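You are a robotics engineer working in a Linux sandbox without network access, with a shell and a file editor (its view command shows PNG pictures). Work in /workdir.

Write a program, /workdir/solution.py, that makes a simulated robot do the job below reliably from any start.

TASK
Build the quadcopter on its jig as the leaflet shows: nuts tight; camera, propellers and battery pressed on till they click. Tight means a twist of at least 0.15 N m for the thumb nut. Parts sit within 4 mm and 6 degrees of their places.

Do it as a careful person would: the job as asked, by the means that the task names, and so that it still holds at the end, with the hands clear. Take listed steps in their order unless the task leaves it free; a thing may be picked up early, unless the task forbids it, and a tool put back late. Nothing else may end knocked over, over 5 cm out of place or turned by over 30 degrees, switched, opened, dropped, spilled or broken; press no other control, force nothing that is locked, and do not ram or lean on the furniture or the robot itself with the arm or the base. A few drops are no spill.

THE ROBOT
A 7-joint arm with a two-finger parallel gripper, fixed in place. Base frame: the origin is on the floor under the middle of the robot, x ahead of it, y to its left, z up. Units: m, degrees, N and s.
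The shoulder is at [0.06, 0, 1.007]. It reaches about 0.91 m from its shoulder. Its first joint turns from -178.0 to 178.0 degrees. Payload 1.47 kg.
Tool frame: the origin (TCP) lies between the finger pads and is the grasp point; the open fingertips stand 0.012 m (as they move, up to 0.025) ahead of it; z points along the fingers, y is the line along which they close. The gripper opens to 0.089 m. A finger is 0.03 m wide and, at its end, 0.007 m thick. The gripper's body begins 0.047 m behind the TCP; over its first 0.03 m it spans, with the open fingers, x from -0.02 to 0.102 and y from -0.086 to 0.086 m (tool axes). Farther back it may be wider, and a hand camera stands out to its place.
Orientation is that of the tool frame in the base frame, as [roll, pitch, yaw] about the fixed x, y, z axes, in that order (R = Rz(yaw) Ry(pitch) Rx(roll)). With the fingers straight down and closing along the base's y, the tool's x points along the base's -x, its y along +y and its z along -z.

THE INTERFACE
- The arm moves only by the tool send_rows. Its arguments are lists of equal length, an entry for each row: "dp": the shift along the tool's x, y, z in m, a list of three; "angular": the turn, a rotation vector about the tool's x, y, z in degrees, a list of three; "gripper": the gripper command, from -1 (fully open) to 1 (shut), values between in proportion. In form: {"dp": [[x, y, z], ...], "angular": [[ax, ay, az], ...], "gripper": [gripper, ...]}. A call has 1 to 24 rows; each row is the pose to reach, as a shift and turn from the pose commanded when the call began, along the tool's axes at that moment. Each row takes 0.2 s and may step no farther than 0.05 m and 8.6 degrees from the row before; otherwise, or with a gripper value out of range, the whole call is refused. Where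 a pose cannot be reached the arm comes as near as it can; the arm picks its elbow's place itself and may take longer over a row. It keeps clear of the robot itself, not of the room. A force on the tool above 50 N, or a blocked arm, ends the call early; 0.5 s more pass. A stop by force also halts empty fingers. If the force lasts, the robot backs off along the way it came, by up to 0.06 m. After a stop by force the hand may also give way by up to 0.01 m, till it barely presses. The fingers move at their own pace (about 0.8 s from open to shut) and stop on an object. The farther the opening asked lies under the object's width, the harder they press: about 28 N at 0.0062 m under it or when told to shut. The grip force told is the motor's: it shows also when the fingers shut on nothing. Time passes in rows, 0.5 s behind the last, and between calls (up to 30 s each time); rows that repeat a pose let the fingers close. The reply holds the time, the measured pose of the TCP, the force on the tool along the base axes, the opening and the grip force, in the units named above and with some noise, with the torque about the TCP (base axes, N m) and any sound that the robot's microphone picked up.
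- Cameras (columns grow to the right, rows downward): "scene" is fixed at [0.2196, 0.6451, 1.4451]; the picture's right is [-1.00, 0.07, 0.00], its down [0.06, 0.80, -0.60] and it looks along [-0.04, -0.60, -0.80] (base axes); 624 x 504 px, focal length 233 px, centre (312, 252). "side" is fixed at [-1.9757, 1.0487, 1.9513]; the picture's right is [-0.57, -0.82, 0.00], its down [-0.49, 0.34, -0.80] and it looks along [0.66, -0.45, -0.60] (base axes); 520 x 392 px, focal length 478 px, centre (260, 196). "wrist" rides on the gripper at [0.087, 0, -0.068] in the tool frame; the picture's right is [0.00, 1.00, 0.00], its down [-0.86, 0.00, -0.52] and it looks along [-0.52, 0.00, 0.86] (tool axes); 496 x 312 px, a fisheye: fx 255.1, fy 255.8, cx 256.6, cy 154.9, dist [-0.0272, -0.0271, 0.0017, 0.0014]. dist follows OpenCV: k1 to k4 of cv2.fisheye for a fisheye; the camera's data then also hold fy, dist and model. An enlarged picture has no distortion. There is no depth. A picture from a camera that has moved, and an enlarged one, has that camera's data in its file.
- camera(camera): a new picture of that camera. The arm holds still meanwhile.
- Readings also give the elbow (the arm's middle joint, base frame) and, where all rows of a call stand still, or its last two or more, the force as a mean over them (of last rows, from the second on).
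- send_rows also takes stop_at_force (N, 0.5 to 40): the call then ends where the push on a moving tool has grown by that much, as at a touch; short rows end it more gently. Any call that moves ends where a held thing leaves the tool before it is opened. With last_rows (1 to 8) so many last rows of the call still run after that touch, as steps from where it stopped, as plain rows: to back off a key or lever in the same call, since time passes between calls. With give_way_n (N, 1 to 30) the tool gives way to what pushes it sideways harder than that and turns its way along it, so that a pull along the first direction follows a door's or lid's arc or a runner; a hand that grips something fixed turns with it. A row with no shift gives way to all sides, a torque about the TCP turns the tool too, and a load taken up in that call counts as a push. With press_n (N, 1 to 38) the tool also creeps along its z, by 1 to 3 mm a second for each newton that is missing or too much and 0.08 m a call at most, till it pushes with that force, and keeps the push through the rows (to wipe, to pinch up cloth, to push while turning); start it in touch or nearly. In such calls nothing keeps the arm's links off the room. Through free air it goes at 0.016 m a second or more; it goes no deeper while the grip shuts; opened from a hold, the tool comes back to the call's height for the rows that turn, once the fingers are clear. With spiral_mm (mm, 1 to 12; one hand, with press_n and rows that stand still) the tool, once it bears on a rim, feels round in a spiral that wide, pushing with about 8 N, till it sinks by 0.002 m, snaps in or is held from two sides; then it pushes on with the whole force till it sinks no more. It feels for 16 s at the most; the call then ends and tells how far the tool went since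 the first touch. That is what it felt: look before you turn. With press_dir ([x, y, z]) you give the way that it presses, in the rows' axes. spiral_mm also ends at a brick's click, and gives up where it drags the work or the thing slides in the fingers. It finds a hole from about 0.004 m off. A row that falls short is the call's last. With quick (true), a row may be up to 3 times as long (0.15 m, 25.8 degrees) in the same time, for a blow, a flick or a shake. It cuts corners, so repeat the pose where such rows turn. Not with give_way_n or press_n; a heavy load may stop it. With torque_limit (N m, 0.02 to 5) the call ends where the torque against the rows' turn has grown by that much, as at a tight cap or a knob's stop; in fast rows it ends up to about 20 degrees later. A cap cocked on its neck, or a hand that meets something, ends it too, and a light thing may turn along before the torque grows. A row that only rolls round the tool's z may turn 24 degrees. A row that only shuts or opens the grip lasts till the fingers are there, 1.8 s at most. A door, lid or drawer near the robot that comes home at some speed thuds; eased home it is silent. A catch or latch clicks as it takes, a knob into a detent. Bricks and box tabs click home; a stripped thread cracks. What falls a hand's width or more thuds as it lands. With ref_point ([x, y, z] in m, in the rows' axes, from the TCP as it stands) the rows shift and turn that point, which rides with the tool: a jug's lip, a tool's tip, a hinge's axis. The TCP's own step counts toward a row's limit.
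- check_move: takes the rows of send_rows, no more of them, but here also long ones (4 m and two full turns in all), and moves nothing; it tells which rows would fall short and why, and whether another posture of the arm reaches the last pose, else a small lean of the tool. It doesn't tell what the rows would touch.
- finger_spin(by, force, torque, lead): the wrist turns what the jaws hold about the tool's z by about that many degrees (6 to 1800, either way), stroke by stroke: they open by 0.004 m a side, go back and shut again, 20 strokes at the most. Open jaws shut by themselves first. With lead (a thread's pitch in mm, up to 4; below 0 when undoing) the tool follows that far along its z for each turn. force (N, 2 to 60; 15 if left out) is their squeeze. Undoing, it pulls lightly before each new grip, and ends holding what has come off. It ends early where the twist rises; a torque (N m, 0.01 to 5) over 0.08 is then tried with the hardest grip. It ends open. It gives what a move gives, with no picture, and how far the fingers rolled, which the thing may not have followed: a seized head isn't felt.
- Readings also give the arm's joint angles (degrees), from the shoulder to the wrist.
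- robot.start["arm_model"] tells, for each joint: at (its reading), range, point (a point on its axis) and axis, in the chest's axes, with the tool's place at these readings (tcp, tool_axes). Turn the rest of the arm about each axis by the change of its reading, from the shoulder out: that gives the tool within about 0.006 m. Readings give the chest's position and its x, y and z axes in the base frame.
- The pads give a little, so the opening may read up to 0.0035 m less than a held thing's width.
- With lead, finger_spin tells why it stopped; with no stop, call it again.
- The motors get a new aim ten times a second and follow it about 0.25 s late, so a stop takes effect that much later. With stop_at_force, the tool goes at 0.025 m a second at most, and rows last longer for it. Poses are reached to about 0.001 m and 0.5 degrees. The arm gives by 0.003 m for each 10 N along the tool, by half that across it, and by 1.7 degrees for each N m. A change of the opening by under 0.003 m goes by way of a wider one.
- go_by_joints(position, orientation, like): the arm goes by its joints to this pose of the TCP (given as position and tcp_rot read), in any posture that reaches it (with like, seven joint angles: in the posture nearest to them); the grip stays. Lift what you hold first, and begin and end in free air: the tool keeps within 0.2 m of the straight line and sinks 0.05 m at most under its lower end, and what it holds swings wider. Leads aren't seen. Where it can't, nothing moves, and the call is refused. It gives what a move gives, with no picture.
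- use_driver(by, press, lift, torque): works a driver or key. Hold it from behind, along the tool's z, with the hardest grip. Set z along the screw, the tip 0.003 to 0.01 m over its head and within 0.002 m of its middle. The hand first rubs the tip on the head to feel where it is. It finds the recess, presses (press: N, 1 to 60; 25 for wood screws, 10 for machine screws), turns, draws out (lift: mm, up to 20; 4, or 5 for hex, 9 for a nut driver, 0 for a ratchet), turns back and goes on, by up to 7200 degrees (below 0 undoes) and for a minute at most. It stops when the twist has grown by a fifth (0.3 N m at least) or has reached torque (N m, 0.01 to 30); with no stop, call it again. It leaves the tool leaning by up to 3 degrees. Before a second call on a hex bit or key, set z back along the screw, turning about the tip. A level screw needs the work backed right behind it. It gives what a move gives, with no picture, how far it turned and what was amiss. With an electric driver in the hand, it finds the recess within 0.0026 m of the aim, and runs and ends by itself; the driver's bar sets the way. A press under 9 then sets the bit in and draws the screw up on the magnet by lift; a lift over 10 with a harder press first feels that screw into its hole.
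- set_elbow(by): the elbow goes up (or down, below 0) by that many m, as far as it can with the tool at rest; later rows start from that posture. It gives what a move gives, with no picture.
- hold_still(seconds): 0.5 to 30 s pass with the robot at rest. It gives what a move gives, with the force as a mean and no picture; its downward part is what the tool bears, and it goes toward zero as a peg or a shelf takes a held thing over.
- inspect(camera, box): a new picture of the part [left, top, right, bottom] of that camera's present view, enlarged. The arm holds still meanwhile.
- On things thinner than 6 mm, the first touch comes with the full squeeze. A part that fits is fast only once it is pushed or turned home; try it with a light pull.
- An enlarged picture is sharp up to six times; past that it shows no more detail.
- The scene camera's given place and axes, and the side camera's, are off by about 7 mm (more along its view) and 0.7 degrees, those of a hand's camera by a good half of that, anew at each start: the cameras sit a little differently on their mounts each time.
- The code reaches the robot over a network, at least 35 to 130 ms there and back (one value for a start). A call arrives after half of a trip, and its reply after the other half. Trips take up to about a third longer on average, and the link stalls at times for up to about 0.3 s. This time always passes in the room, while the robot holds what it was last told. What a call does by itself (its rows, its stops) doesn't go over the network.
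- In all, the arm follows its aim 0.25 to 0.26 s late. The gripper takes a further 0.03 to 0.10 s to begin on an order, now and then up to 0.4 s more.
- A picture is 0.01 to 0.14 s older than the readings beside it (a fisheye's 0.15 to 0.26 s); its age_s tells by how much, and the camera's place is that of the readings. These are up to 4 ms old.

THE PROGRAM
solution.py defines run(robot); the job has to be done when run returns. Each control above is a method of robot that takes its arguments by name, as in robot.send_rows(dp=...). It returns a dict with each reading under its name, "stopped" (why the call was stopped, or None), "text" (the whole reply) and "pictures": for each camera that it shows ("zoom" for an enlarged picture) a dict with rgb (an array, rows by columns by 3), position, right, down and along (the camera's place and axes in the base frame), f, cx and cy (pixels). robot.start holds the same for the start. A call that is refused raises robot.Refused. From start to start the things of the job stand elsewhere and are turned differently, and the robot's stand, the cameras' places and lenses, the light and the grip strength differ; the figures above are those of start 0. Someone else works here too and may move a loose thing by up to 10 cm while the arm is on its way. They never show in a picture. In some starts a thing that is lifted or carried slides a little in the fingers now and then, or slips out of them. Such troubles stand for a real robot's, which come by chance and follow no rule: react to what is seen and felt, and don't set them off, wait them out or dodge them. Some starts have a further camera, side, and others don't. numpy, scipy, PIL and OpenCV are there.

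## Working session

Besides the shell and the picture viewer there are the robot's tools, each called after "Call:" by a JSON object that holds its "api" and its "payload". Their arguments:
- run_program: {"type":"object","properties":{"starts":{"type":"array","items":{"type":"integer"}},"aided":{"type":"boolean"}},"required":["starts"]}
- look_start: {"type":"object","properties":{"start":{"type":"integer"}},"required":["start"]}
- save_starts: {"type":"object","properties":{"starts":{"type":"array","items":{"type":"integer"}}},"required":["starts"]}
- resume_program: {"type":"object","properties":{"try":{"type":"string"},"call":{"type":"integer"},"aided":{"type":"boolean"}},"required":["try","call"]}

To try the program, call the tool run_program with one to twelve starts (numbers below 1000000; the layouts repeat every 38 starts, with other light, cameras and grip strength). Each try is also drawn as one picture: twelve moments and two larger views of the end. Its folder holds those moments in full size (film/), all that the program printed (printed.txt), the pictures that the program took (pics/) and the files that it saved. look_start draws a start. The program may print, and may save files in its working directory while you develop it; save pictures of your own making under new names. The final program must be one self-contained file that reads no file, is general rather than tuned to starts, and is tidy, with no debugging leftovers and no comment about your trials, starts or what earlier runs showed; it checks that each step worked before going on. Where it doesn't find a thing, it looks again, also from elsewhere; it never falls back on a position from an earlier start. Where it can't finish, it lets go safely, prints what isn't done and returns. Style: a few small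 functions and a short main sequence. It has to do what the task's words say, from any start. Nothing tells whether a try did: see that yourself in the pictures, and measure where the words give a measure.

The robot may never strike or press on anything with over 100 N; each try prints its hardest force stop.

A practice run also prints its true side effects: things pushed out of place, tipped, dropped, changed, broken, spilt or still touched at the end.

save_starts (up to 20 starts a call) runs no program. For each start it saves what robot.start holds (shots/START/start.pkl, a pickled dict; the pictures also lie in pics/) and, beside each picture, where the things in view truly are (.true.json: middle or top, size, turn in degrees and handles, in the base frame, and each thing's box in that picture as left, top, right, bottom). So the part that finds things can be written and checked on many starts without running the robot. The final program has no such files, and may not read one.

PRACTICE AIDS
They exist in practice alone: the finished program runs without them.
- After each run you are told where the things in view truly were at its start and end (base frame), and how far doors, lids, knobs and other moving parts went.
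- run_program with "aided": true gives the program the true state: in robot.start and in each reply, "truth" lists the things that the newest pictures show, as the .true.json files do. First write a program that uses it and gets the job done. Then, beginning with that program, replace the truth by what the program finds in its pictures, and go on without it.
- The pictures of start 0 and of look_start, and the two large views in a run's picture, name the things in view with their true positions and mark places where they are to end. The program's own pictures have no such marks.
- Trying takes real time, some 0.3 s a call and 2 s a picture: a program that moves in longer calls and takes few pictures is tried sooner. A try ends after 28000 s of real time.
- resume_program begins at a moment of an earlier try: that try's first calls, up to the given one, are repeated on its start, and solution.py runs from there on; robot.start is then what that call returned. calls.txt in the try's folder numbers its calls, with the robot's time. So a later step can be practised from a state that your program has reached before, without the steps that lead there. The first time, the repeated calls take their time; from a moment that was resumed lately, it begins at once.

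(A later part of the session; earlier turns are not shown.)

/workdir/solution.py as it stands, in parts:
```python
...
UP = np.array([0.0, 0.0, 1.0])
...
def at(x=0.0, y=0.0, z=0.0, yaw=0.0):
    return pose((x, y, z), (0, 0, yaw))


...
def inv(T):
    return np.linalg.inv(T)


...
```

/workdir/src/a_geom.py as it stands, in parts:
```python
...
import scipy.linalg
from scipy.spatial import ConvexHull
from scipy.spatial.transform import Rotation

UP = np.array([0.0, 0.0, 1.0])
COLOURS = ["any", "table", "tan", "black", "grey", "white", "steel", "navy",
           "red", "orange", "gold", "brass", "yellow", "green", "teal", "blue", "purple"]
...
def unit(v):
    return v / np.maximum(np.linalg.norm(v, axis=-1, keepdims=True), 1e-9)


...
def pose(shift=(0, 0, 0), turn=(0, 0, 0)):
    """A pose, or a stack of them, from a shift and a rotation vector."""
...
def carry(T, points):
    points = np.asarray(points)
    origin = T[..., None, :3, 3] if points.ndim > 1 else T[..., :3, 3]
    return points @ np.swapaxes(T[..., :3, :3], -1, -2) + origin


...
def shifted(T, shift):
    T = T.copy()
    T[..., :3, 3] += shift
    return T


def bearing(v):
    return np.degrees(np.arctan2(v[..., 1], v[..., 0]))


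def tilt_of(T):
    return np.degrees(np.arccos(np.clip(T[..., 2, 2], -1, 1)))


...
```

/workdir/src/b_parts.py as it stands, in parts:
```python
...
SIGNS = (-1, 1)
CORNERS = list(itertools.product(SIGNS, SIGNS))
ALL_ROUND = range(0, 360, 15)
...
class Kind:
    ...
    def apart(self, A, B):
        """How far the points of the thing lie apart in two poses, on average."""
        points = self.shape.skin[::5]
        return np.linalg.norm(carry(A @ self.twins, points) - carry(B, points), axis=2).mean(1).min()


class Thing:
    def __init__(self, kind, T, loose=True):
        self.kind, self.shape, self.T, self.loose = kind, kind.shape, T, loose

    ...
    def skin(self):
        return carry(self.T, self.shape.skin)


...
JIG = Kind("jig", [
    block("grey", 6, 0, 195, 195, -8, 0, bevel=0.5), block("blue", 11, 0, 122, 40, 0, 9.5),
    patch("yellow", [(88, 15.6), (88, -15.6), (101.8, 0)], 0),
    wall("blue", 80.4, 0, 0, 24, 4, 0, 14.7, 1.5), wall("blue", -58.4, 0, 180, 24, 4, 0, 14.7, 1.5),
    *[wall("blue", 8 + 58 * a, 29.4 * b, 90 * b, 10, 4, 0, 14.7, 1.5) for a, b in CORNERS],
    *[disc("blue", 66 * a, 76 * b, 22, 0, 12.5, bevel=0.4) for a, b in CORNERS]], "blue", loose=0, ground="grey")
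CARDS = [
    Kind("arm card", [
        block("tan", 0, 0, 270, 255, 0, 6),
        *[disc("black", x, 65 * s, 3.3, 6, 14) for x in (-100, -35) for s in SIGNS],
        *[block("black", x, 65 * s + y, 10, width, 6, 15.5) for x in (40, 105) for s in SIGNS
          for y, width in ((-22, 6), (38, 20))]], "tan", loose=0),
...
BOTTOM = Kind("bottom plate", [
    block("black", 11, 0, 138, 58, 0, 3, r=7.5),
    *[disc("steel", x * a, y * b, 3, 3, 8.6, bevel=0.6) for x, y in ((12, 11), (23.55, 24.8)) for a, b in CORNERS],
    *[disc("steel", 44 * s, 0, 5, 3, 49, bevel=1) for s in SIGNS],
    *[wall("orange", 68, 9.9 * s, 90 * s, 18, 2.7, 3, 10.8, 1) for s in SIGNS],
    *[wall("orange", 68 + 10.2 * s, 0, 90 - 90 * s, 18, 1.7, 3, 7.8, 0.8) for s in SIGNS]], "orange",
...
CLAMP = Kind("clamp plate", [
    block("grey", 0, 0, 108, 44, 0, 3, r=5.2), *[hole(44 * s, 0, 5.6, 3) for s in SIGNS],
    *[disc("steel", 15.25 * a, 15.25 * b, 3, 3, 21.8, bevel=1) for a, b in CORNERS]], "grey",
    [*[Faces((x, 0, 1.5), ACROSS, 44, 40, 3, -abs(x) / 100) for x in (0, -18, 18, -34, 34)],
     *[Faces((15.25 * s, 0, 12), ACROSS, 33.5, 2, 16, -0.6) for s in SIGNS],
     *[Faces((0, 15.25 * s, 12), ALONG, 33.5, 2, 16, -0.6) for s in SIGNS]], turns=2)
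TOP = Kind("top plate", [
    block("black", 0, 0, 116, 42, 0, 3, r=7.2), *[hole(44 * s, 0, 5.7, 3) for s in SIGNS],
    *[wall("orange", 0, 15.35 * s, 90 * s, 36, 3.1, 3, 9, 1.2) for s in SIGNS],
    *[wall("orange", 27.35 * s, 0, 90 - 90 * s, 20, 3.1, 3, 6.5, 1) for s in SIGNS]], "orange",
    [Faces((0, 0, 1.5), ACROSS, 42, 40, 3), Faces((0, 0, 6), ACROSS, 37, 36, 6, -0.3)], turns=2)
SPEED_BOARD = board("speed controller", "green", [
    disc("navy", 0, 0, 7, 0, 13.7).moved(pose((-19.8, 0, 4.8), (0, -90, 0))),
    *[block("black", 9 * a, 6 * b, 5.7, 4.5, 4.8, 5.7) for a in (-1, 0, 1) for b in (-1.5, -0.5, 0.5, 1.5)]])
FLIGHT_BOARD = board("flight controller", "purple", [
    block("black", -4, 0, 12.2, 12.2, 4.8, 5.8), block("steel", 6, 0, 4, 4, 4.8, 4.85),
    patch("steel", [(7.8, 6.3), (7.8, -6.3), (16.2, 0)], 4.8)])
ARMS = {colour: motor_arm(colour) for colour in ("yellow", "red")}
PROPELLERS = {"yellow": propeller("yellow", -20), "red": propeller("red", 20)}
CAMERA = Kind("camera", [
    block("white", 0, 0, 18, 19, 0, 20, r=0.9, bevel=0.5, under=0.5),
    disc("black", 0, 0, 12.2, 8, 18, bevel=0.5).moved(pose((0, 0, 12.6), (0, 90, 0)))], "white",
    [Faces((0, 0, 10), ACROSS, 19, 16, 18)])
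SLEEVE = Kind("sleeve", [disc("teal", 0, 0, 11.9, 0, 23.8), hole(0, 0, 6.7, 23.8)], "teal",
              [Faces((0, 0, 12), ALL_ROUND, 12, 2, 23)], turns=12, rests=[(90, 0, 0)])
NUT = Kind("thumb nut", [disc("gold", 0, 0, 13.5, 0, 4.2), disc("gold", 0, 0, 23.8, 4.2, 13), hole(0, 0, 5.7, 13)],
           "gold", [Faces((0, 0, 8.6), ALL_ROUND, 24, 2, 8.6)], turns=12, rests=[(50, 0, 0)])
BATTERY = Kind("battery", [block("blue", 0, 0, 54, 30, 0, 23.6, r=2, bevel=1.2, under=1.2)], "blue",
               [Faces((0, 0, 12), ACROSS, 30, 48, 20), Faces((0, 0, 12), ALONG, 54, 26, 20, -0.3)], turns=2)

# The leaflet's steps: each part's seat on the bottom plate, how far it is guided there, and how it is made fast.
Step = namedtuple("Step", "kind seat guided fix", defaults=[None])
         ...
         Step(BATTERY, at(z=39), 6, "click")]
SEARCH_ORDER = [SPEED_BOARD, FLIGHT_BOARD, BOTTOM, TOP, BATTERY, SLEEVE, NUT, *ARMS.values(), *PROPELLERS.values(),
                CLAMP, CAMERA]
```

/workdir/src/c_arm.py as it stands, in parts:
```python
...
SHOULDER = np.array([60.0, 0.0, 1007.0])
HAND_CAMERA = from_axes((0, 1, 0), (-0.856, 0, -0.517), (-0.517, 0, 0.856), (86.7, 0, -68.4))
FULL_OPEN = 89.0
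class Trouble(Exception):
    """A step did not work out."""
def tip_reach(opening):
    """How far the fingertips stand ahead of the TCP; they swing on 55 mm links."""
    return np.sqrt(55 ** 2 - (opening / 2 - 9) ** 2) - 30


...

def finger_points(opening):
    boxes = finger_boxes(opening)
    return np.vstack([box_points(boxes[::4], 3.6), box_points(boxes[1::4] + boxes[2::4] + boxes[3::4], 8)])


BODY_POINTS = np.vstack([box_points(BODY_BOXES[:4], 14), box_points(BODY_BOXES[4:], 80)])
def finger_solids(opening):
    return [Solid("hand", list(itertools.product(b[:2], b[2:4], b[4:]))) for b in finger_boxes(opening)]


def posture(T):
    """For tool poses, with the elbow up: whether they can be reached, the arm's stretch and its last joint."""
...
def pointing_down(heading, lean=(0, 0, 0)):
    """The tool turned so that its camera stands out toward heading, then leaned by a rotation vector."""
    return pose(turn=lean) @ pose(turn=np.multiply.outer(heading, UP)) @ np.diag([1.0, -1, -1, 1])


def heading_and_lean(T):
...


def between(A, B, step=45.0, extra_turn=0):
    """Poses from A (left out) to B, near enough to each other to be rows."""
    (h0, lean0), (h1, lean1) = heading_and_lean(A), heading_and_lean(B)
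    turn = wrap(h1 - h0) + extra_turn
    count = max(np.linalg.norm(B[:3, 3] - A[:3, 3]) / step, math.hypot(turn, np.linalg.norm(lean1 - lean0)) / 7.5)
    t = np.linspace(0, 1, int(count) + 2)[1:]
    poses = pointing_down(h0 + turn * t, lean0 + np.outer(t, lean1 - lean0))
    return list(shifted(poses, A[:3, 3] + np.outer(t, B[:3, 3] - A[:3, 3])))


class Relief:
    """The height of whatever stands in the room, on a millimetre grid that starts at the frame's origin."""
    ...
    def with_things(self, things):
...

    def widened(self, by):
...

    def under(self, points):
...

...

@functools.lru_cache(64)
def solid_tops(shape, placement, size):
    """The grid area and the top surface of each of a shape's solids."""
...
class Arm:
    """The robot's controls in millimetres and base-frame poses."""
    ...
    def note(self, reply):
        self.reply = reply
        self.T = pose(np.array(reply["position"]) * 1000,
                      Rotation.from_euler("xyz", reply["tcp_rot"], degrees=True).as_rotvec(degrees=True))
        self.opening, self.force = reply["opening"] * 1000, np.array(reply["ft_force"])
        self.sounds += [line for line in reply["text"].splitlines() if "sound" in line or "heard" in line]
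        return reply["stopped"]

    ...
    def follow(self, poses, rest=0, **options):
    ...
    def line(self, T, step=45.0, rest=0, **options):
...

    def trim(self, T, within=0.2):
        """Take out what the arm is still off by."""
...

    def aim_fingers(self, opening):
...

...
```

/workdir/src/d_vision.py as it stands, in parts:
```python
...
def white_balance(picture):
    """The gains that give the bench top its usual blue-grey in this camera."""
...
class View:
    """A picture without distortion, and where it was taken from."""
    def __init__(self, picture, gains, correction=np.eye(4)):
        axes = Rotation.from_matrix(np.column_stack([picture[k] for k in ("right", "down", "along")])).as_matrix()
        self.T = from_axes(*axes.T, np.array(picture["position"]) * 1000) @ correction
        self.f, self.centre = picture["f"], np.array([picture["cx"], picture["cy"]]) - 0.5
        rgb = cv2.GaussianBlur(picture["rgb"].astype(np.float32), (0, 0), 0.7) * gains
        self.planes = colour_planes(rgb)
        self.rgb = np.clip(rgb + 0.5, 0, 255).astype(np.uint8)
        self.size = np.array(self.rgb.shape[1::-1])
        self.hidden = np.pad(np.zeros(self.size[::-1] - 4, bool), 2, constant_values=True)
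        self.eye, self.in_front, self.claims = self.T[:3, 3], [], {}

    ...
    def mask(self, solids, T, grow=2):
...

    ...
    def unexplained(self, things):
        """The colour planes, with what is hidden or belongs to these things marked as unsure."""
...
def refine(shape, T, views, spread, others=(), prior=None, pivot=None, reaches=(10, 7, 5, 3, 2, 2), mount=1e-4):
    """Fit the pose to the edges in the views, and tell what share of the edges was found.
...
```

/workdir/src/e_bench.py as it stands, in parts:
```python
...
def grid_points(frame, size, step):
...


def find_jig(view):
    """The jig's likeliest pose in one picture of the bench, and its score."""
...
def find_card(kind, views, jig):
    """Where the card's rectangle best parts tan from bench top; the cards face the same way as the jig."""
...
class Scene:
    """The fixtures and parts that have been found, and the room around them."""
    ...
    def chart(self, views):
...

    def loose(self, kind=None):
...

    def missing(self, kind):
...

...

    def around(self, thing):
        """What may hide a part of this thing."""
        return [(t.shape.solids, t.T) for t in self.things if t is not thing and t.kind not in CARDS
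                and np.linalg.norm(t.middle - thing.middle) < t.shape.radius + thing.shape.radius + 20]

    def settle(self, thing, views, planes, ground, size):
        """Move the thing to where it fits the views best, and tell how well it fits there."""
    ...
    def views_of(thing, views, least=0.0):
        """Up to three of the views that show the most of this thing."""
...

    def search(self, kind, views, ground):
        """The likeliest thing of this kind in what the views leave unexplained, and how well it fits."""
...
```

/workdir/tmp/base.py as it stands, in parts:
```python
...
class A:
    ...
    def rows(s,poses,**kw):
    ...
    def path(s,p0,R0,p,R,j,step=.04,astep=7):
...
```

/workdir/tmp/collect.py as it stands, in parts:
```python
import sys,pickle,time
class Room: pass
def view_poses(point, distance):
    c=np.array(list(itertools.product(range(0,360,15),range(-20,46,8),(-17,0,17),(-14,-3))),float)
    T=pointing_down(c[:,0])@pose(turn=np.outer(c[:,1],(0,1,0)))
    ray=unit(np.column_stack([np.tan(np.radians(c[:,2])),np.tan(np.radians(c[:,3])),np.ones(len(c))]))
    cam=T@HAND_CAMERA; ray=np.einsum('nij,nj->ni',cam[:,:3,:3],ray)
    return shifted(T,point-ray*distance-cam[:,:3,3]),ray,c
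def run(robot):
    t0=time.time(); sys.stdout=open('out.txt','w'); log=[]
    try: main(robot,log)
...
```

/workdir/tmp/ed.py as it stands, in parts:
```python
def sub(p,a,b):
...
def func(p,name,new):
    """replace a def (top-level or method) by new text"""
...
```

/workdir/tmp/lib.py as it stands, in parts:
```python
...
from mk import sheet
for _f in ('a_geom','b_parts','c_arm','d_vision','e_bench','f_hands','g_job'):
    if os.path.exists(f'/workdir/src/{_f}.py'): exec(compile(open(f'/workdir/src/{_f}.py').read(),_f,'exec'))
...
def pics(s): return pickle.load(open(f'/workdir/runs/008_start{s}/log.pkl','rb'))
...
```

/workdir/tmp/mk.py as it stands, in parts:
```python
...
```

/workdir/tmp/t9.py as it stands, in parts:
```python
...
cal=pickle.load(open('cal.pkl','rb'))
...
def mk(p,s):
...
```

```bash
cd /workdir && cat > src/f_grips.py <<'E'


# ---------------------------------------------------------------- choosing a grip

PITCHES = (0, *[s * p for p in (6, 12, 20, 28, 36, 45, 55, 68, 80, 90) for s in SIGNS])
ROLLS = (0, -7, 7, -15, 15, -25, 25)
PLAY = 4.0

# The tool's pose in the part's frame, the width held, the part's goal, and how far above it the fingers let go.
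Grip = namedtuple("Grip", "G width goal drop merit")


def hand_gap(room, poses, width):
    """How far the hand stays over the room, with its fingers shut on this width or opened a little wider."""
    points = np.vstack([finger_points(width), finger_points(width + 2 * PLAY)])
    return np.minimum(room.near.gap(poses, points), room.wide.gap(poses, BODY_POINTS) - 4)


def ease(poses):
    """What it costs the arm to take these tool poses; infinite where it cannot."""
    fine, stretch, roll = posture(poses)
    cost = np.maximum(stretch - 600, 0) / 100 + np.maximum(np.abs(roll) - 150, 0) / 100 + tilt_of(poses @ FLIP) / 120
    return np.where(fine & (np.abs(roll) < 169) & (poses[..., 2, 2] < -0.4), cost, np.inf)


def hold_on(faces, local):
    """How firmly the pads hold two faces, for tool poses in their frame; far below zero if they miss."""
    x, z = np.meshgrid(np.linspace(-0.5, 0.5, int(faces.length / 2) + 2) * faces.length,
                       np.linspace(-0.5, 0.5, int(faces.height / 1.5) + 2) * faces.height)
    merits = []
    for side in SIGNS:
        spots = carry(inv(local), np.column_stack([x.ravel(), np.full(x.size, side * faces.width / 2), z.ravel()]))
        inside = np.minimum(tip_reach(faces.width) - spots[..., 2], 15 - np.abs(spots[..., 0]))
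        bite, area = inside.max(1), np.clip(inside - 0.5, 0, 1).mean(1) * faces.length * faces.height
        merits.append(np.where(bite > 1.9, 0.5 * np.log(np.clip(bite, 1, 7)) + 0.1 * np.log(np.clip(area, 1, 40)), -9))
    return np.minimum(*merits)


@functools.cache
def grip_table(kind, faces):
    """Tool poses on two faces, as deep as the part's own shape allows: the faces' frames, the poses in them, merits."""
    sides = (0, -5, 5, -10, 10) if faces.length < 10 else (0,)
    heading, pitch, roll, side = np.array(list(itertools.product(faces.headings, PITCHES, ROLLS, sides)), float).T
    frames = pose(faces.middle, np.outer(heading, UP))
    depth = min(faces.height / 2 + 4, 11) - tip_reach(faces.width)
    local = (FLIP @ pose(turn=np.outer(pitch, (0, 1, 0))) @ pose(turn=np.outer(roll, (1, 0, 0)))
             @ pose(np.outer(side, (1, 0, 0)) + UP * depth))
    back = np.zeros(len(local), np.float32)
    for chunk in np.array_split(np.arange(len(local)), len(local) // 500 + 1):
        x, y, z = np.moveaxis(carry(inv(frames[chunk] @ local[chunk]), kind.shape.skin), -1, 0)
        slack = 0.8 + np.abs(np.sin(np.radians(roll[chunk, None]))) * faces.height / 2
        fingers = (np.abs(x) < 17) & (np.abs(y) > faces.width / 2 + slack) & (np.abs(y) < faces.width / 2 + PLAY + 13)
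        limits = np.where(fingers, tip_reach(faces.width) + 1, np.where((np.abs(x) < 26) & (np.abs(y) < 64), -43, -70))
        back[chunk] = np.maximum((limits - z).max(1), 0)
    local = local @ pose(-np.outer(back, UP))
    merit = faces.merit - np.abs(pitch) / 100 - np.abs(roll) / 30 - np.abs(side) / 30
    usable = hold_on(faces, local) > 0
    return frames[usable], local[usable], merit[usable]


def backed_off(local, tools, room, width, spare=0.0):
    """The grips drawn back along the fingers till the hand is free of the room, and the gaps that are left."""
    for _ in range(2):
        back = np.clip(-hand_gap(room, tools, width) - spare, 0, 30) / -tools[:, 2, 2]
        local, tools = local @ pose(-np.outer(back, UP)), tools @ pose(-np.outer(back, UP))
    return local, hand_gap(room, tools, width)


def best_grip_on(faces, thing, goals, costs, room, rule):
    """The best grip on these faces that takes the thing to one of the goals."""
    frames, local, merit = grip_table(thing.kind, faces)
    merit = merit - ease(thing.T @ frames @ local)
    keep = np.flatnonzero(np.isfinite(merit) & rule.allows(frames @ local))
    keep = keep[np.argsort(-merit[keep])[:3000]]
    if not len(keep):
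        return None
    frames, local, merit = frames[keep], local[keep], merit[keep]
    local, gap = backed_off(local, thing.T @ frames @ local, room, faces.width)
    hold = np.where(gap > -0.5, hold_on(faces, local), -9)
    keep = np.flatnonzero(hold > 0)
    pairs = (merit + hold)[keep, None] - costs - ease(goals @ (frames @ local)[keep, None])
    order = np.argsort(-pairs.ravel())[:min(np.isfinite(pairs).sum(), 6000)]
    for start in range(0, len(order), 600):
        k, goal = np.unravel_index(order[start:start + 600], pairs.shape)
        rest, k = pairs[k, goal] - hold[keep[k]], keep[k]
        final, gap = backed_off(local[k], goals[goal] @ frames[k] @ local[k], room, faces.width, rule.drop)
        drop, firm = np.maximum(-gap, 0), hold_on(faces, final)
        tools = thing.T @ frames[k] @ final
        free = np.min([hand_gap(room, tools @ at(z=-back), faces.width) for back in (0, 8, 20)], 0) > -0.5
        total = np.where(free & (drop < rule.drop + 0.5) & (firm > 0), rest + firm - drop / 25, -np.inf)
        best = np.argmax(total)
        if np.isfinite(total[best]):
            return Grip(frames[k[best]] @ final[best], faces.width, goals[goal[best]], min(drop[best], rule.drop), total[best])
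    return None


def best_grip(thing, goals, costs, room, rule):
    grips = [best_grip_on(faces, thing, goals, costs, room, rule) for faces in thing.kind.faces]
    return max(filter(None, grips), key=lambda grip: grip.merit, default=None)


class Rule:
    """What a grip has to keep to: how far over its goal a part may be let go, and whether it must be held on its axis."""

    def __init__(self, drop=0.0, on_axis=False):
        self.drop, self.on_axis = drop, on_axis

    def allows(self, G):
        centred = (G[..., 2, 2] < -0.999) & (np.linalg.norm(G[..., :2, 3], axis=-1) < 1.5)
        return centred | (not self.on_axis)


def parking_places(thing, scene, taken):
    """Level, free places within easy reach for the thing to stand upright, and what each costs."""
    relief = scene.relief(thing).with_things(scene.finished())
    high, low = relief.widened(13), Relief(relief.frame, cv2.erode(relief.heights, np.ones((11, 11))))
    spots, _ = grid_points(relief.frame, GRID[1], 12)
    reach = np.linalg.norm((spots - SHOULDER)[:, :2], axis=1)
    spots = spots[(reach > 300) & (reach < 640) & (high.under(spots) < scene.table + 7) & (low.under(spots) > scene.table - 1)
                  & (taken.under(spots) < scene.table + 20) & (scene.clear.under(spots) < scene.table + 1)]
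    spots[:, 2] = relief.under(spots)
    turns = pose(turn=np.outer(np.arange(0, 360, 30), UP)) @ at(*-thing.shape.middle[:2])
    poses = (pose(spots)[:, None] @ turns).reshape(-1, 4, 4)
    outline = thing.shape.skin[::max(len(thing.shape.skin) // 60, 1)] * [1, 1, 0]
    points = carry(poses, outline)
    level = (high.under(points).max(1) - low.under(points).min(1) < 1) & (taken.under(points).max(1) < scene.table + 20)
    poses, points = poses[level], points[level]
    middles = points.mean(1)
    costs = (np.linalg.norm(middles - thing.middle, axis=1) / 1000 + 0.3 * (relief.widened(24).under(points).max(1) > middles[:, 2] + 7)
             + np.abs(np.linalg.norm((middles - SHOULDER)[:, :2], axis=1) - 470) / 1000 + RANDOM.random(len(poses)) * 0.1)
    best = np.argsort(costs)[:24]
    return poses[best], costs[best]
E
cat > src/g_hands.py <<'E'


# ---------------------------------------------------------------- looking

def viewpoints(point, distance, centred):
    """Tool poses from which the hand camera sees the point at this distance, and its lines of sight."""
    offsets = [(0, -3)] if centred else itertools.product((-17, 0, 17), (-14, -3))
    heading, pitch, right, down = np.array([(h, p, *o) for o in offsets for h in ALL_ROUND for p in range(-20, 46, 8)], float).T
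    tools = pointing_down(heading) @ pose(turn=np.outer(pitch, (0, 1, 0)))
    rays = unit(np.column_stack([np.tan(np.radians(right)), np.tan(np.radians(down)), np.ones(len(right))]))
    cameras = tools @ HAND_CAMERA
    rays = np.einsum("nij,nj->ni", cameras[:, :3, :3], rays)
    return shifted(tools, point - rays * distance - cameras[:, :3, 3]), rays


def angle_to(rays, way):
    return np.degrees(np.arccos(np.clip(rays @ way, -1, 1)))


class Eyes:
    """The hand camera, and the scene that it has found."""

    def __init__(self, arm):
        self.arm, self.scene = arm, None
        self.gains, self.correction = None, np.eye(4)

    def snap(self, point, half, holding=False):
        """A view of what lies within half of the point, from where the hand is."""
        camera = self.arm.T @ HAND_CAMERA
        picture = self.arm.picture(point + half * np.array([[a, b, 0] for a, b in CORNERS]) @ camera[:3, :3].T)
        view = View(picture, white_balance(picture) if self.gains is None else self.gains, self.correction)
        view.in_front = [(finger_solids(self.arm.opening), self.arm.T)]
        if not holding:
            view.hidden |= view.mask(*view.in_front[0])
        return view

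    def look(self, point, half, distance, slant=0, beside=None, roll=None, centred=False):
        """Go where the point is seen at this slant, or from beside another view, and take a view."""
        room = self.scene.room()
        tools, rays = viewpoints(point, distance, centred)
        fine, stretch, rolls = posture(tools)
        cost = (np.abs(rolls - (posture(self.arm.T)[2] if roll is None else roll)) / 6 + np.abs(angle_to(rays, -UP) - slant)
                + np.linalg.norm((tools - self.arm.T)[:, :3, 3], axis=1) / 45 + np.maximum(stretch - 600, 0) / 10)
        if beside:
            cost += 2 * np.abs(angle_to(rays, unit(point - beside.eye)) - 35)
        usable = np.flatnonzero(fine & (np.abs(rolls) < 165))
        usable = usable[room.wide.gap(tools[usable], np.vstack([BODY_POINTS, finger_points(FULL_OPEN)])) > 12]
        self.arm.aim_fingers(FULL_OPEN)
        for k in usable[np.argsort(cost[usable])][:8]:
            if self.arm.route(tools[k], room):
                self.arm.travel(tools[k], room)
                return self.snap(point, half)
        return None

    def two_looks(self, point, half):
        distance = max(185, 1.9 * half)
        first = self.look(point, half, distance, 10) or self.look(point, half, 1.5 * distance, 20)
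        return list(filter(None, [first, first and self.look(point, half, distance, 30, beside=first)]))

    def overview(self):
        """Find the jig from the fixed camera, go over it, and return its pose and a wide view of the bench."""
        for attempt in range(6):
            picture = self.arm.robot.camera(camera="scene")["pictures"]["scene"]
            jig, score = find_jig(View(picture, white_balance(picture)))
            if score < 0.5:
                jig, score = find_jig(self.snap(carry(self.arm.T @ HAND_CAMERA, (0, 0, 400)), 600))
            if score > 0.5:
                tools, rays = viewpoints(jig[:3, 3], 480, True)
                fine, _, rolls = posture(tools)
                self.arm.unfold(tools[np.argmin(angle_to(rays, -UP) + np.abs(rolls) / 6 + 999 * ~fine)])
                wide = self.snap(jig[:3, 3], 700)
                jig, score = find_jig(wide)
                if score > 0.5:
                    self.gains = wide.gains
                    return jig, wide
            inward = (SHOULDER - self.arm.T[:3, 3]) * [0.15, 0.15, 0] * (attempt < 2)
            self.arm.line(shifted(self.arm.T, inward))
            self.arm.line(shifted(pointing_down(bearing(self.arm.T[:3, 3]) + 50 * attempt - 130), self.arm.T[:3, 3]), rest=2)
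        raise Trouble("the jig was not found")

    def calibrate(self, wide):
        """Fit the jig and the camera's place on the hand to views from all round, and return them."""
        jig = self.scene.jig
        views = [self.look(jig.middle, 115, distance, slant, roll=roll, centred=True) for roll, slant, distance in
                 ((0, 5, 300), (-100, 25, 220), (-130, 45, 260), (-20, 40, 210), (70, 10, 215), (130, 40, 280))]
        views = list(filter(None, views))
        before = views[0].T.copy()
        jig.T, _ = refine(JIG.shape, jig.T, views, LEVEL, reaches=(30, 22, 16))
        jig.T, found = refine(JIG.shape, jig.T, views, LEVEL, reaches=(16, 12, 10, 7, 5, 4, 3, 3, 2, 2, 2), mount=5)
        if found < 0.3:
            raise Trouble("the jig could not be measured")
        self.correction = inv(before) @ views[0].T
        wide.T[:] = wide.T @ self.correction
        return views

    def tiles(self):
        """Views that cover the bench around the jig."""
        spots = [carry(self.scene.jig.T, (x, y * way, 0)) for x, way in ((140, 1), (-30, -1), (-215, 1))
                 for y in range(-360, 361, 180)]
        return list(filter(None, [self.look(spot, 160, 330, centred=True) for spot in spots
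                                  if self.scene.clear.under(spot) < self.scene.table + 50]))

    def survey(self):
        """Find the jig, the cards, the surroundings and the loose parts."""
        jig, wide = self.overview()
        self.scene = Scene(jig, [wide])
        views = self.calibrate(wide)[:1]
        self.scene = Scene(self.scene.jig.T, [wide])
        views += self.tiles()
        for kind in CARDS:
            T, fit = find_card(kind, [wide, *views], self.scene.jig.T)
            self.scene.things += [Thing(kind, T, loose=False)] * int(fit > 0.4)
        self.scene.chart([wide, *views])
        self.scene.update(views)
        self.scene.chart([wide, *views])
        self.scene.forget_clutter()

    def study(self, thing):
        """Measure the thing and its neighbours from close by; the views, or None if it is not there."""
        for _ in range(3):
            middle = thing.middle
            views = self.two_looks(middle, thing.shape.radius + 42)
            self.scene.update(views, afresh=thing)
            if thing not in self.scene.things:
                return None
            if np.linalg.norm(thing.middle - middle) < 25:
                return views
        return None

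    def find(self, kind, thing=None):
        """A loose part of this kind, freshly measured, and the views of it; looks round for it if need be."""
        for attempt in range(5):
            if thing not in self.scene.things:
                thing = min(self.scene.loose(kind), key=self.scene.burden, default=None)
            if thing:
                views = self.study(thing)
                if views:
                    return thing, views
                self.scene.update(self.two_looks(thing.middle, 150 + 10 * attempt))
            else:
                self.scene.update(self.tiles())
        raise Trouble(f"no {kind.name} was found")


# ---------------------------------------------------------------- handling

class Hands:
    """Picks parts up and puts them down, by eye and by touch."""

    def __init__(self, arm, eyes):
        self.arm, self.eyes = arm, eyes
        self.thing = self.held = None

    @property
    def scene(self):
        return self.eyes.scene

    def feel_to(self, tool, force=4.0):
        """Go slowly to the tool pose or to a touch, and tell how much of the way is left."""
        self.arm.line(tool, step=1.6, stop_at_force=force)
        return (inv(self.arm.T) @ tool)[2, 3] / max(-tool[2, 2], 0.5)

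    def pick(self, thing, grip, views):
        arm, scene = self.arm, self.scene
        arm.aim_fingers(grip.width + 2 * PLAY)
        arm.travel(thing.T @ grip.G @ at(z=-32), scene.room())
        if not scene.confirm(thing, views, self.eyes.snap(thing.middle, thing.shape.radius + 15)):
            raise Trouble(f"the {thing.kind.name} has moved")
        tool = thing.T @ grip.G
        if not arm.line(tool @ at(z=-14), step=5, stop_at_force=5):
            arm.trim(tool @ at(z=-14), 0.3)
        if self.feel_to(tool) > 2.5:
            arm.line(arm.T @ at(z=-30))
            raise Trouble(f"the fingers met something at the {thing.kind.name}")
        arm.fingers(0)
        if not -4.5 < arm.opening - grip.width < 2.5:
            self.let_go(grip.width)
            raise Trouble(f"the {thing.kind.name} was not caught")
        self.thing, self.held, self.width = thing, inv(arm.T) @ thing.T, arm.opening
        scene.things.remove(thing)
        arm.line(shifted(arm.T, 12 * UP), step=4)

    def let_go(self, width):
        self.arm.fingers(max(width, self.arm.opening) + 2 * PLAY)
        self.arm.line(self.arm.T @ at(z=-14), step=5)
        self.arm.line(shifted(self.arm.T, 18 * UP), rest=1)
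        self.thing = None

    def check_hold(self):
        if self.arm.opening < self.width - max(2.5, 0.2 * self.width) or self.arm.opening < 1:
            name, self.thing = self.thing.kind.name, None
            raise Trouble(f"the {name} slipped out of the fingers")

    def measure_held(self):
        """Measure how the part sits between the fingers."""
        shape, tool = self.thing.shape, self.arm.T
        view = self.eyes.snap(carry(tool @ self.held, shape.middle), shape.radius + 12, holding=True)
        pivot, expected = tool @ at(z=tip_reach(self.width) - 4), tool @ self.held
        T, found = refine(shape, expected, [view], (6, 0.6, 6, 3, 8, 1.5), pivot=pivot, reaches=(24, 16, 10, 7, 5, 3, 3))
        drift = self.thing.kind.apart(T, expected)
        spread = np.array([0.5, 0.3, 0.6, 1, 1, 0.5]) * max(1, 2 * drift)
        T, found = refine(shape, T, [view], spread, prior=expected, pivot=pivot, reaches=(4, 3, 2))
        self.held = inv(tool) @ T
        return found

    def bring(self, goal, above):
        """Carry the part to stand still this far over its goal."""
        load = carry(self.held, self.thing.shape.skin)
        try:
            self.arm.travel(shifted(goal, above * UP) @ inv(self.held), self.scene.room(), load)
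        finally:
            self.check_hold()
        self.measure_held()

    def set_down(self, goal):
        """Put the part down on a free place."""
        thing = self.thing
        self.bring(goal, 14)
        self.feel_to(shifted(goal, -3 * UP) @ inv(self.held), 2.5)
        thing.T = self.arm.T @ self.held
        self.let_go(self.width)
        self.scene.things.append(thing)

    def insert(self, goal, step, drop):
        """Lower the part into its seat; it stays in the fingers."""
        arm = self.arm
        self.bring(goal, step.guided + 7)
        for attempt in range(4):
            tool = goal @ inv(self.held)
            arm.line(shifted(tool, (step.guided + 3) * UP), rest=1)
            arm.trim(shifted(tool, (step.guided + 3) * UP), 0.15)
            self.feel_to(shifted(tool, (drop or -1.5) * UP))
            left = (arm.T @ self.held - goal)[2, 3] - drop
            if left > step.snug:
                arm.rows([arm.T] * 2, press_n=10, spiral_mm=2.5 + attempt, press_dir=(-arm.T[2, :3]).tolist())
                left = (arm.T @ self.held - goal)[2, 3] - drop
            self.check_hold()
            if left <= step.snug:
                return
            arm.line(shifted(arm.T, ((step.guided + 7) - left - drop) * UP), step=4, rest=2)
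            self.measure_held()
        raise Trouble(f"the {step.kind.name} does not go into its seat")
E
cat > src/h_job.py <<'E'


# ---------------------------------------------------------------- the job

class Job:
    """The leaflet's steps, and the clearing up that they need."""

    def __init__(self, robot):
        self.arm = Arm(robot)
        self.eyes = Eyes(self.arm)
        self.hands = Hands(self.arm, self.eyes)
        self.built = []

    @property
    def scene(self):
        return self.eyes.scene

    def seat(self, step):
        """Where the step's part belongs, going by the part that carries it."""
        if step.host is None:
            return self.scene.jig.T @ ON_JIG
        return self.built[step.host].T @ inv(STEPS[step.host].seat) @ step.seat

    def park(self, thing, views, depth=0):
        """Stand a loose part on a free place, or first one that keeps the fingers from it."""
        upper = self.scene.lying_on(thing)
        if upper and depth < 3:
            return self.park(*self.eyes.find(upper.kind, upper), depth + 1)
        goals, costs = parking_places(thing, self.scene, self.scene.workplace())
        grip = best_grip(thing, goals, costs, self.scene.room(thing), Rule(drop=1))
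        if grip:
            self.hands.pick(thing, grip, views)
            return self.hands.set_down(grip.goal)
        for other in self.scene.neighbours(thing) if depth < 3 else ():
            if best_grip(thing, goals, costs, self.scene.room(thing, other), Rule(drop=1)):
                return self.park(*self.eyes.find(other.kind, other), depth + 1)
        raise Trouble(f"the fingers cannot get at the {thing.kind.name}")

    def clear_jig(self):
        for _ in range(14):
            thing = next(iter(self.scene.in_the_way()), None)
            if not thing:
                return
            try:
                thing, views = self.eyes.find(thing.kind, thing)
                if thing in self.scene.in_the_way():
                    self.park(thing, views)
            except Trouble as trouble:
                print(trouble)

    def fit(self, step):
        """Try to bring the step's part to its seat; it may only get as far as a better place to take it from."""
        thing, views = self.eyes.find(step.kind)
        goals = self.seat(step) @ step.kind.twins
        rule = Rule(step.drop, on_axis=step.fix == "screw")
        grip = best_grip(thing, goals, np.zeros(len(goals)), self.scene.room(thing), rule)
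        if self.scene.lying_on(thing) or not grip or (grip.merit < 0 and not thing.parked):
            self.park(thing, views)
            thing.parked = True
            return False
        self.hands.pick(thing, grip, views)
        self.hands.insert(grip.goal, step, grip.drop)
        if step.fix == "click":
            self.arm.rows([self.arm.T] * 12, press_n=25, press_dir=(-self.arm.T[2, :3]).tolist())
        if step.fix == "screw":
            for _ in range(2):
                self.arm.note(self.arm.robot.finger_spin(by=1800, force=20, torque=0.2, lead=1.0))
        self.hands.let_go(grip.width)
        thing.T, thing.loose = grip.goal, False
        views = self.eyes.two_looks(thing.middle, thing.shape.radius + 15)
        thing.T, found = refine(thing.shape, thing.T, views, (2, 2, 2, 1, 1, 3), self.scene.around(thing))
        self.scene.things.append(thing)
        self.built.append(thing)
        return True

    def do(self, step):
        for _ in range(6):
            try:
                if self.fit(step):
                    return
            except Trouble as trouble:
                print(trouble)
                if self.hands.thing:
                    raise
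        raise Trouble(f"the {step.kind.name} could not be fitted")


def run(robot):
    job = Job(robot)
    job.eyes.survey()
    job.clear_jig()
    for step in STEPS:
        job.do(step)
E
cd tmp && python - <<'E'
from ed import *
sub('a_geom','UP = np.array([0.0, 0.0, 1.0])','UP = np.array([0.0, 0.0, 1.0])\nFLIP = np.diag([1.0, -1, -1, 1])')
sub('c_arm',' @ np.diag([1.0, -1, -1, 1])',' @ FLIP')
sub('c_arm','def finger_points(opening):','@functools.lru_cache(64)\ndef finger_points(opening):')
func('c_arm','route','''
    def route(self, goal, room, load=np.zeros((0, 3))):
        """The lowest free way to the goal, drawing back toward the middle of the bench if need be; None without one."""
        opening = max(self.opening, FULL_OPEN * (1 - self.grip) / 2)
        points = np.vstack([BODY_POINTS, finger_points(round(opening))[::2], load[::2]])
        roll = self.reply["joint angles"][6]

        def raised(T, inward, height):
            T = shifted(T, (room.middle - T[:3, 3]) * [inward, inward, 0])
            return shifted(T, UP * max(0, room.middle[2] + height - carry(T, points)[:, 2].min()))

        for first, last in sorted(itertools.product((0, 0.15, 0.3, 0.6, 1), repeat=2), key=sum):
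            for extra, height in itertools.product((0, -360, 360), (40, 55, 70, 90, 115)):
                A, B = raised(self.T, first, height), raised(goal, last, height)
                legs = (self.T, A, 0), (A, B, extra), (B, goal, 0)
                poses = np.array([T for a, b, turn in legs for T in between(a, b, 45, turn)])
                fine, stretch, rolls = posture(poses)
                rolls = np.unwrap(rolls, period=360)
                rolls += 360 * round((roll - rolls[0]) / 360)
                if (np.abs(rolls).max() < max(186, abs(rolls[0]) + 3) and stretch.max() < 645
                        and (fine | (stretch > 600))[2:].all()
                        and room.wide.gap(np.array(between(A, B, 12, extra, 3)), points).min() > 8
                        and all(room.near.gap(np.array(between(a, b, 6)), points).min() > -1
                                for (a, b, _), inward in zip(legs[::2], (first, last)) if inward)):
                    return list(poses)
        return None
''')
func('c_arm','travel','''
    def travel(self, goal, room, load=np.zeros((0, 3))):
        way = self.route(goal, room, load)
        stopped = self.follow(way, rest=2) if way else "there is no free way"
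        if stopped:
            raise Trouble(f"the arm did not get to its goal: {stopped}")
        elbow, wrist = np.array(self.reply["elbow"]) * 1000 - SHOULDER, carry(self.T, (0, 0, -247)) - SHOULDER
        if abs(np.cross(unit(wrist * [1, 1, 0]), elbow)[2]) > 110 and abs(posture(self.T)[2]) < 165:
            self.note(self.robot.set_elbow(by=0.3))
            self.line(goal, rest=2)

    def unfold(self, goal):
        """Go to a goal high over the bench, and take the posture with the elbow up there."""
        self.line(shifted(self.T, goal[:3, 3] - self.T[:3, 3]))
        like = [bearing(goal[:3, 3] - SHOULDER), -15, 0, 115, 0, 75, posture(goal)[2]]
        self.note(self.robot.go_by_joints(position=(goal[:3, 3] / 1000).tolist(), like=np.array(like).tolist(),
                                          orientation=Rotation.from_matrix(goal[:3, :3]).as_euler("xyz", degrees=True).tolist()))
        self.line(goal, rest=2)
''')
sub('c_arm','def between(A, B, step=45.0, extra_turn=0):','def between(A, B, step=45.0, extra_turn=0, turn_step=7.5):')
sub('c_arm','np.linalg.norm(lean1 - lean0)) / 7.5)','np.linalg.norm(lean1 - lean0)) / turn_step)')
sub('c_arm','''@functools.lru_cache(64)
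def solid_tops''','''class Room:
    """A relief with a narrow and a wide margin, and the middle of the bench top."""

    def __init__(self, relief, middle):
        self.near, self.wide, self.middle = relief.widened(1), relief.widened(10), middle


@functools.lru_cache(96)
def solid_tops''')
sub('c_arm','self.force = reply["opening"]','self.force = reply["opening"]')
sub('d_vision','        self.f, self.centre = picture["f"]','        self.gains, self.f, self.centre = gains, picture["f"]')
sub('b_parts','self.kind, self.shape, self.T, self.loose = kind, kind.shape, T, loose','self.kind, self.shape, self.T, self.loose, self.parked = kind, kind.shape, T, loose, False')
s=open('/workdir/src/b_parts.py').read(); a=s.index("# The leaflet's steps"); b=s.index('SEARCH_ORDER')
s=s[:a]+'''# The leaflet's steps: a part's seat on the bottom plate, the step whose part carries it, how far it is guided
# there, from how high it may slide home by itself, how high it may stand before it is made fast, and how that is done.
Step = namedtuple("Step", "kind seat host guided drop snug fix", defaults=[0, 1.2, None])
ON_JIG = at(z=9.5)
MOTORS = [(colour, at(66.3 * a, 75.8 * b, 3, math.degrees(math.atan2(13.8 * b, 11.55 * a))))
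          for colour, a, b in (("yellow", -1, -1), ("red", -1, 1), ("red", 1, -1), ("yellow", 1, 1))]
STEPS = [Step(BOTTOM, at(), None, 5.2),
         *[Step(ARMS[colour], seat, 0, 5.6) for colour, seat in MOTORS],
         Step(CLAMP, at(z=9), 0, 40, 4),
         Step(SPEED_BOARD, at(z=12), 5, 19, 3),
         Step(FLIGHT_BOARD, at(z=20), 5, 11, 3),
         Step(CAMERA, at(68, 0, 3), 0, 7.8, 0, 3.5, "click"),
         *[Step(SLEEVE, at(44 * s, 0, 12), 0, 37, 12) for s in SIGNS],
         Step(TOP, at(z=36), 0, 13, 3),
         *[Step(NUT, at(44 * s, 0, 39), 0, 10, 0, 11, "screw") for s in SIGNS],
         *[Step(PROPELLERS[colour], seat @ at(z=20.1), 1 + k, 10, 0, 6, "click") for k, (colour, seat) in enumerate(MOTORS)],
         Step(BATTERY, at(z=39), 11, 6, 0, 3, "click")]
'''+s[b:]
open('/workdir/src/b_parts.py','w').write(s)
sub('e_bench','''    def around(self, thing):''','''    def room(self, *without):
        return Room(self.relief(*without), carry(self.jig.T, (20, 0, -8)))

    def forget_clutter(self):
        """Drop the small unexplained spots from the chart: they are loose parts, or their shadows."""
        heights = self.backdrop.heights
        large = cv2.dilate((heights > 35).astype(np.uint8), np.ones((61, 61))) > 0
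        heights[(heights == 30) & ~large] = 0

    def finished(self):
        """The parts as they will stand when all is built."""
        return [Thing(step.kind, self.jig.T @ ON_JIG @ step.seat, loose=False) for step in STEPS]

    def workplace(self, margin=34):
        return self.bare.with_things(self.finished()).widened(margin)

    def in_the_way(self):
        """The loose parts that lie where the quadcopter or the fingers around it will be, the highest first."""
        taken = self.workplace(18)
        things = [t for t in self.loose() if t.kind is not BOTTOM and taken.under(t.skin).max() > self.table + 1]
        return sorted(things, key=lambda t: -t.skin[:, 2].mean())

    def neighbours(self, thing, within=40):
        """The other loose parts near this one, the nearest first."""
        gaps = {t: cKDTree(t.skin[:, :2]).query(thing.skin[:, :2])[0].min() for t in self.loose() if t is not thing}
        return sorted((t for t in gaps if gaps[t] < within), key=gaps.get)

    def lying_on(self, thing):
        """A loose part that lies across this one, if there is any."""
        own = self.bare.with_things([thing]).heights
        for other in self.neighbours(thing, 8):
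            theirs = self.bare.with_things([other]).heights
            both = (own > 0) & (theirs > 0)
            if both.sum() > 12 and np.median((theirs - own)[both]) > 0:
                return other
        return None

    def burden(self, thing):
        """How awkward the thing is to get at."""
        return 50 * bool(self.lying_on(thing)) + 10 * len(self.neighbours(thing, 12)) + tilt_of(thing.T)

    def confirm(self, thing, views, view):
        """Whether a last view from close by still shows the thing in its place; if so, it is measured with that view too."""
        T, found = refine(thing.shape, thing.T, [view], (1, 1, 1, 1, 1, 1), self.around(thing), reaches=(8, 5, 3))
        if found < 0.35 or thing.kind.apart(T, thing.T) > 2.5:
            return False
        thing.T, _ = refine(thing.shape, thing.T, [view, *views], FREE, self.around(thing), reaches=(5, 3, 2))
        return True

    def around(self, thing):''')
func('e_bench','update','''
    def measure(self, thing, views, ground, afresh):
        """Fit a loose part to the views anew, or forget it if they show that it has gone."""
        self.things.remove(thing)
        planes = {view: view.unexplained(self.things) for view in views}
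        trials = [Thing(thing.kind, thing.T) for _ in range(2)]
        fits = [(self.settle(t, views, planes, ground, size), t) for t, size in zip(trials, (0, 3))]
        if afresh:
            other, fit = self.search(thing.kind, views, ground)
            fits += [(fit - 0.002 * np.linalg.norm(other.middle - thing.middle), other)] if other else []
        fit, best = max(fits, key=lambda f: f[0])
        if fit > SURE:
            thing.T, thing.fit = best.T, fit
            self.things.append(thing)

    def update(self, views, afresh=None):
        """Measure the loose parts in these views, and look for those that are missing."""
        ground = self.bare.with_things([t for t in self.things if not t.loose])
        for thing in sorted(self.loose(), key=lambda t: t is afresh) if views else ():
            seeing = self.views_of(thing, views, 0.5 if thing is afresh else 0.75)
            if seeing:
                self.measure(thing, seeing, ground, thing is afresh)
        for kind in SEARCH_ORDER if views else ():
            for _ in range(self.missing(kind)):
                thing, fit = self.search(kind, views, ground)
                if fit < SURE:
                    break
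                thing.fit = fit
                self.things.append(thing)
''')
sub('a_geom','from scipy.spatial import ConvexHull','from scipy.spatial import ConvexHull, cKDTree')
sub('/workdir/tmp/lib.py',"'f_hands','g_job'","'f_grips','g_hands','h_job'")
E
cat > u6.py <<'E'
from t9 import *
def scene_of(s):
    f=f'scene{s}.pkl'; L=pics(s); w=mk(L[0],s); vs=[mk(p,s) for p in L if p['tag']=='survey' ]+[mk(L[2],s)]
    sc=Scene(cal[s][0],[w]); KINDS={k.name:k for k in [JIG,*CARDS,*SEARCH_ORDER]}
    if os.path.exists(f): sc.things=[Thing(KINDS[n],T,l) for n,T,l in pickle.load(open(f,'rb'))]; sc.jig=sc.things[0]
    else:
        for k in CARDS: sc.things.append(Thing(k,find_card(k,[w]+vs,cal[s][0])[0],False))
        sc.chart([w]+vs); sc.update(vs); pickle.dump([(t.kind.name,t.T,t.loose) for t in sc.things],open(f,'wb'))
    sc.chart([w]+vs); sc.forget_clutter(); return sc
def gs(g,th):
    if not g: return 'None'
    h,l=heading_and_lean(g.G); pl=(pose(turn=(0,0,-h))@pose(l))[:3,3]
    return 'w%.0f m%.2f drop%.1f pitch%.0f roll%.0f tip%s'%(g.width,g.merit,g.drop,pl[1],pl[0],carry(g.G,(0,0,tip_reach(g.width))).round(1))
if __name__=='__main__':
  for s in eval(sys.argv[1]):
    sc=scene_of(s); print('start',s,'in the way',[t.kind.name for t in sc.in_the_way()])
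    for th in sc.in_the_way():
        t=time.time(); goals,costs=parking_places(th,sc,sc.workplace()); t1=time.time(); g=best_grip(th,goals,costs,sc.room(th),Rule(1))
        print('  park',th.kind.name,len(goals),gs(g,th),'%.1f %.1f'%(t1-t,time.time()-t1),g and carry(inv(sc.jig.T),g.goal[:3,3]).round(),(sc.lying_on(th) or th).kind.name if sc.lying_on(th) else '')
        if g: th.T=g.goal
    for step in STEPS:
        th=min(sc.loose(step.kind),key=sc.burden,default=None)
        if not th: continue
        t=time.time(); goals=sc.jig.T@ON_JIG@step.seat@step.kind.twins
        g=best_grip(th,goals,np.zeros(len(goals)),sc.room(th),Rule(step.drop,step.fix=='screw')); o=''
        if not g or g.merit<0: o='PARK '+gs(best_grip(th,*parking_places(th,sc,sc.workplace()),sc.room(th),Rule(1)),th)
        print(' ',th.kind.name,'t%.0f r%.0f'%(tilt_of(th.T),np.linalg.norm((th.middle-SHOULDER)[:2])),gs(g,th),'%.1fs'%(time.time()-t),'under '+sc.lying_on(th).kind.name if sc.lying_on(th) else '',o)
        th.T=goals[0]; th.loose=False
E
time python u6.py "(1,0)"
```

```text
start 1 in the way ['camera', 'yellow motor arm', 'thumb nut', 'yellow propeller', 'yellow propeller', 'clamp plate']
  park camera 24 w19 m1.05 drop0.0 pitch0 roll0 tip[ 0.   0.  10.8] 0.6 0.2 [141.  80.  -8.] 
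  park yellow motor arm 24 None 0.7 0.4 None 
  park thumb nut 24 w24 m0.66 drop0.0 pitch0 roll0 tip[-2.6 -9.7  2. ] 0.5 0.4 [  20. -152.   -2.] 
  park yellow propeller 24 w14 m0.78 drop0.0 pitch-6 roll-0 tip[-0.3  0.   1.6] 0.4 0.1 [ -16. -236.   -2.] clamp plate
  park yellow propeller 24 None 0.4 0.1 None 
  park clamp plate 24 w44 m0.01 drop0.0 pitch0 roll0 tip[0.  0.  0.6] 0.4 0.5 [ 152. -464.   -8.] 
  bottom plate t1 r625 w58 m1.33 drop0.0 pitch0 roll0 tip[11.  0. -4.] 1.4s  
  yellow motor arm t0 r651 w14 m1.03 drop0.0 pitch0 roll0 tip[-33.    0.    2.2] 0.3s  
  red motor arm t4 r722 w14 m0.54 drop0.0 pitch6 roll0 tip[-44.   -0.    2.8] 0.5s  
  red motor arm t1 r560 w24 m0.96 drop0.0 pitch0 roll0 tip[0. 0. 7.] 0.3s  
  yellow motor arm t85 r426 None 0.6s  PARK None
  clamp plate t0 r591 w44 m0.92 drop0.0 pitch0 roll0 tip[0. 0. 0.] 0.3s  
  speed controller t0 r510 w41 m1.30 drop1.0 pitch0 roll0 tip[ 0.  0. -1.] 0.0s  
  flight controller t1 r534 w41 m1.30 drop1.0 pitch0 roll0 tip[ 0.  0. -1.] 0.0s  
  camera t0 r386 w19 m1.34 drop0.0 pitch0 roll0 tip[0. 0. 9.] 0.0s  
  sleeve t0 r382 w12 m1.34 drop0.0 pitch0 roll0 tip[0.  0.  1.3] 0.5s  
  sleeve t2 r397 w12 m1.23 drop1.1 pitch0 roll0 tip[ 0.  0. 10.] 0.3s  
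  top plate t3 r691 w42 m1.19 drop0.0 pitch0 roll0 tip[ 0.  0. -4.] 0.0s  
  thumb nut t0 r521 w24 m1.26 drop0.0 pitch0 roll0 tip[0.  0.  0.3] 0.1s  
  thumb nut t10 r352 w24 m1.13 drop0.0 pitch0 roll0 tip[0.  0.  5.9] 0.1s  
  yellow propeller t0 r584 w14 m1.24 drop0.0 pitch0 roll0 tip[0. 0. 0.] 0.1s  
  red propeller t6 r508 w14 m1.11 drop0.0 pitch-6 roll0 tip[0.3 0.  1.5] 0.1s  
  red propeller t11 r638 w14 m1.02 drop0.0 pitch6 roll0 tip[ 0.3 -0.   1.6] 0.1s  
  yellow propeller t1 r565 None 0.6s  PARK None
  battery t2 r483 w30 m1.17 drop0.0 pitch6 roll0 tip[-0.5  0.   7.7] 0.1s  
start 0 in the way ['sleeve', 'red motor arm']
  park sleeve 24 w12 m1.12 drop0.0 pitch0 roll0 tip[ 0.   0.  13.3] 0.4 0.3 [140.  76.  -8.] 
  park red motor arm 24 w14 m1.04 drop1.0 pitch0 roll0 tip[-33.   0.  -1.] 0.4 0.5 [149. -77.  -8.] 
  bottom plate t3 r615 w58 m1.31 drop0.0 pitch0 roll0 tip[11.  0. -4.] 0.6s  
  yellow motor arm t12 r480 w14 m0.93 drop0.0 pitch0 roll0 tip[-33.    0.    2.2] 0.3s  
  red motor arm t0 r344 w14 m1.04 drop0.0 pitch0 roll0 tip[-33.    0.    2.2] 0.3s  
  red motor arm t4 r736 w14 m0.84 drop0.0 pitch20 roll0 tip[-33.7   0.    1. ] 0.3s  
  yellow motor arm t8 r670 w14 m1.20 drop0.0 pitch0 roll0 tip[-33.   0.   0.] 0.3s  
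  clamp plate t1 r649 w44 m1.17 drop4.0 pitch0 roll0 tip[ 0.  0. -4.] 0.3s  
  speed controller t1 r502 w41 m1.29 drop1.0 pitch0 roll0 tip[ 0.  0. -1.] 0.0s  
  flight controller t1 r531 w41 m1.29 drop1.0 pitch0 roll0 tip[ 0.  0. -1.] 0.0s  
  camera t2 r775 w19 m0.04 drop0.0 pitch-6 roll15 tip[ 0.3  0.7 12.4] 0.0s  
  sleeve t0 r399 w12 m1.34 drop0.0 pitch0 roll0 tip[0. 0. 1.] 0.3s  
  sleeve t1 r709 w12 m0.75 drop0.0 pitch20 roll0 tip[-0.2 -0.2 11.1] 0.3s  
  top plate t2 r690 w42 m1.26 drop0.0 pitch0 roll0 tip[ 0.  0. -4.] 0.0s  
  thumb nut t2 r542 None 0.7s  PARK w24 m0.30 drop0.0 pitch20 roll0 tip[-0.2  0.3  7.6]
  thumb nut t22 r689 w24 m0.82 drop0.0 pitch0 roll0 tip[0.  0.  7.9] 0.0s  
  yellow propeller t4 r613 w14 m1.21 drop0.0 pitch0 roll0 tip[ 0.  0. -0.] 0.1s  
  red propeller t3 r447 None 0.5s  PARK None
  red propeller t11 r350 w14 m1.04 drop0.0 pitch6 roll0 tip[ 0.4 -0.   0.9] 0.1s  
  yellow propeller t16 r725 w14 m0.78 drop0.0 pitch-12 roll0 tip[0.5 0.  1.8] 0.1s  
  battery t9 r645 w30 m1.11 drop0.0 pitch6 roll0 tip[-0.5  0.   7.7] 0.0s  
real	0m50.115s
user	1m7.853s
sys	0m0.656s
```

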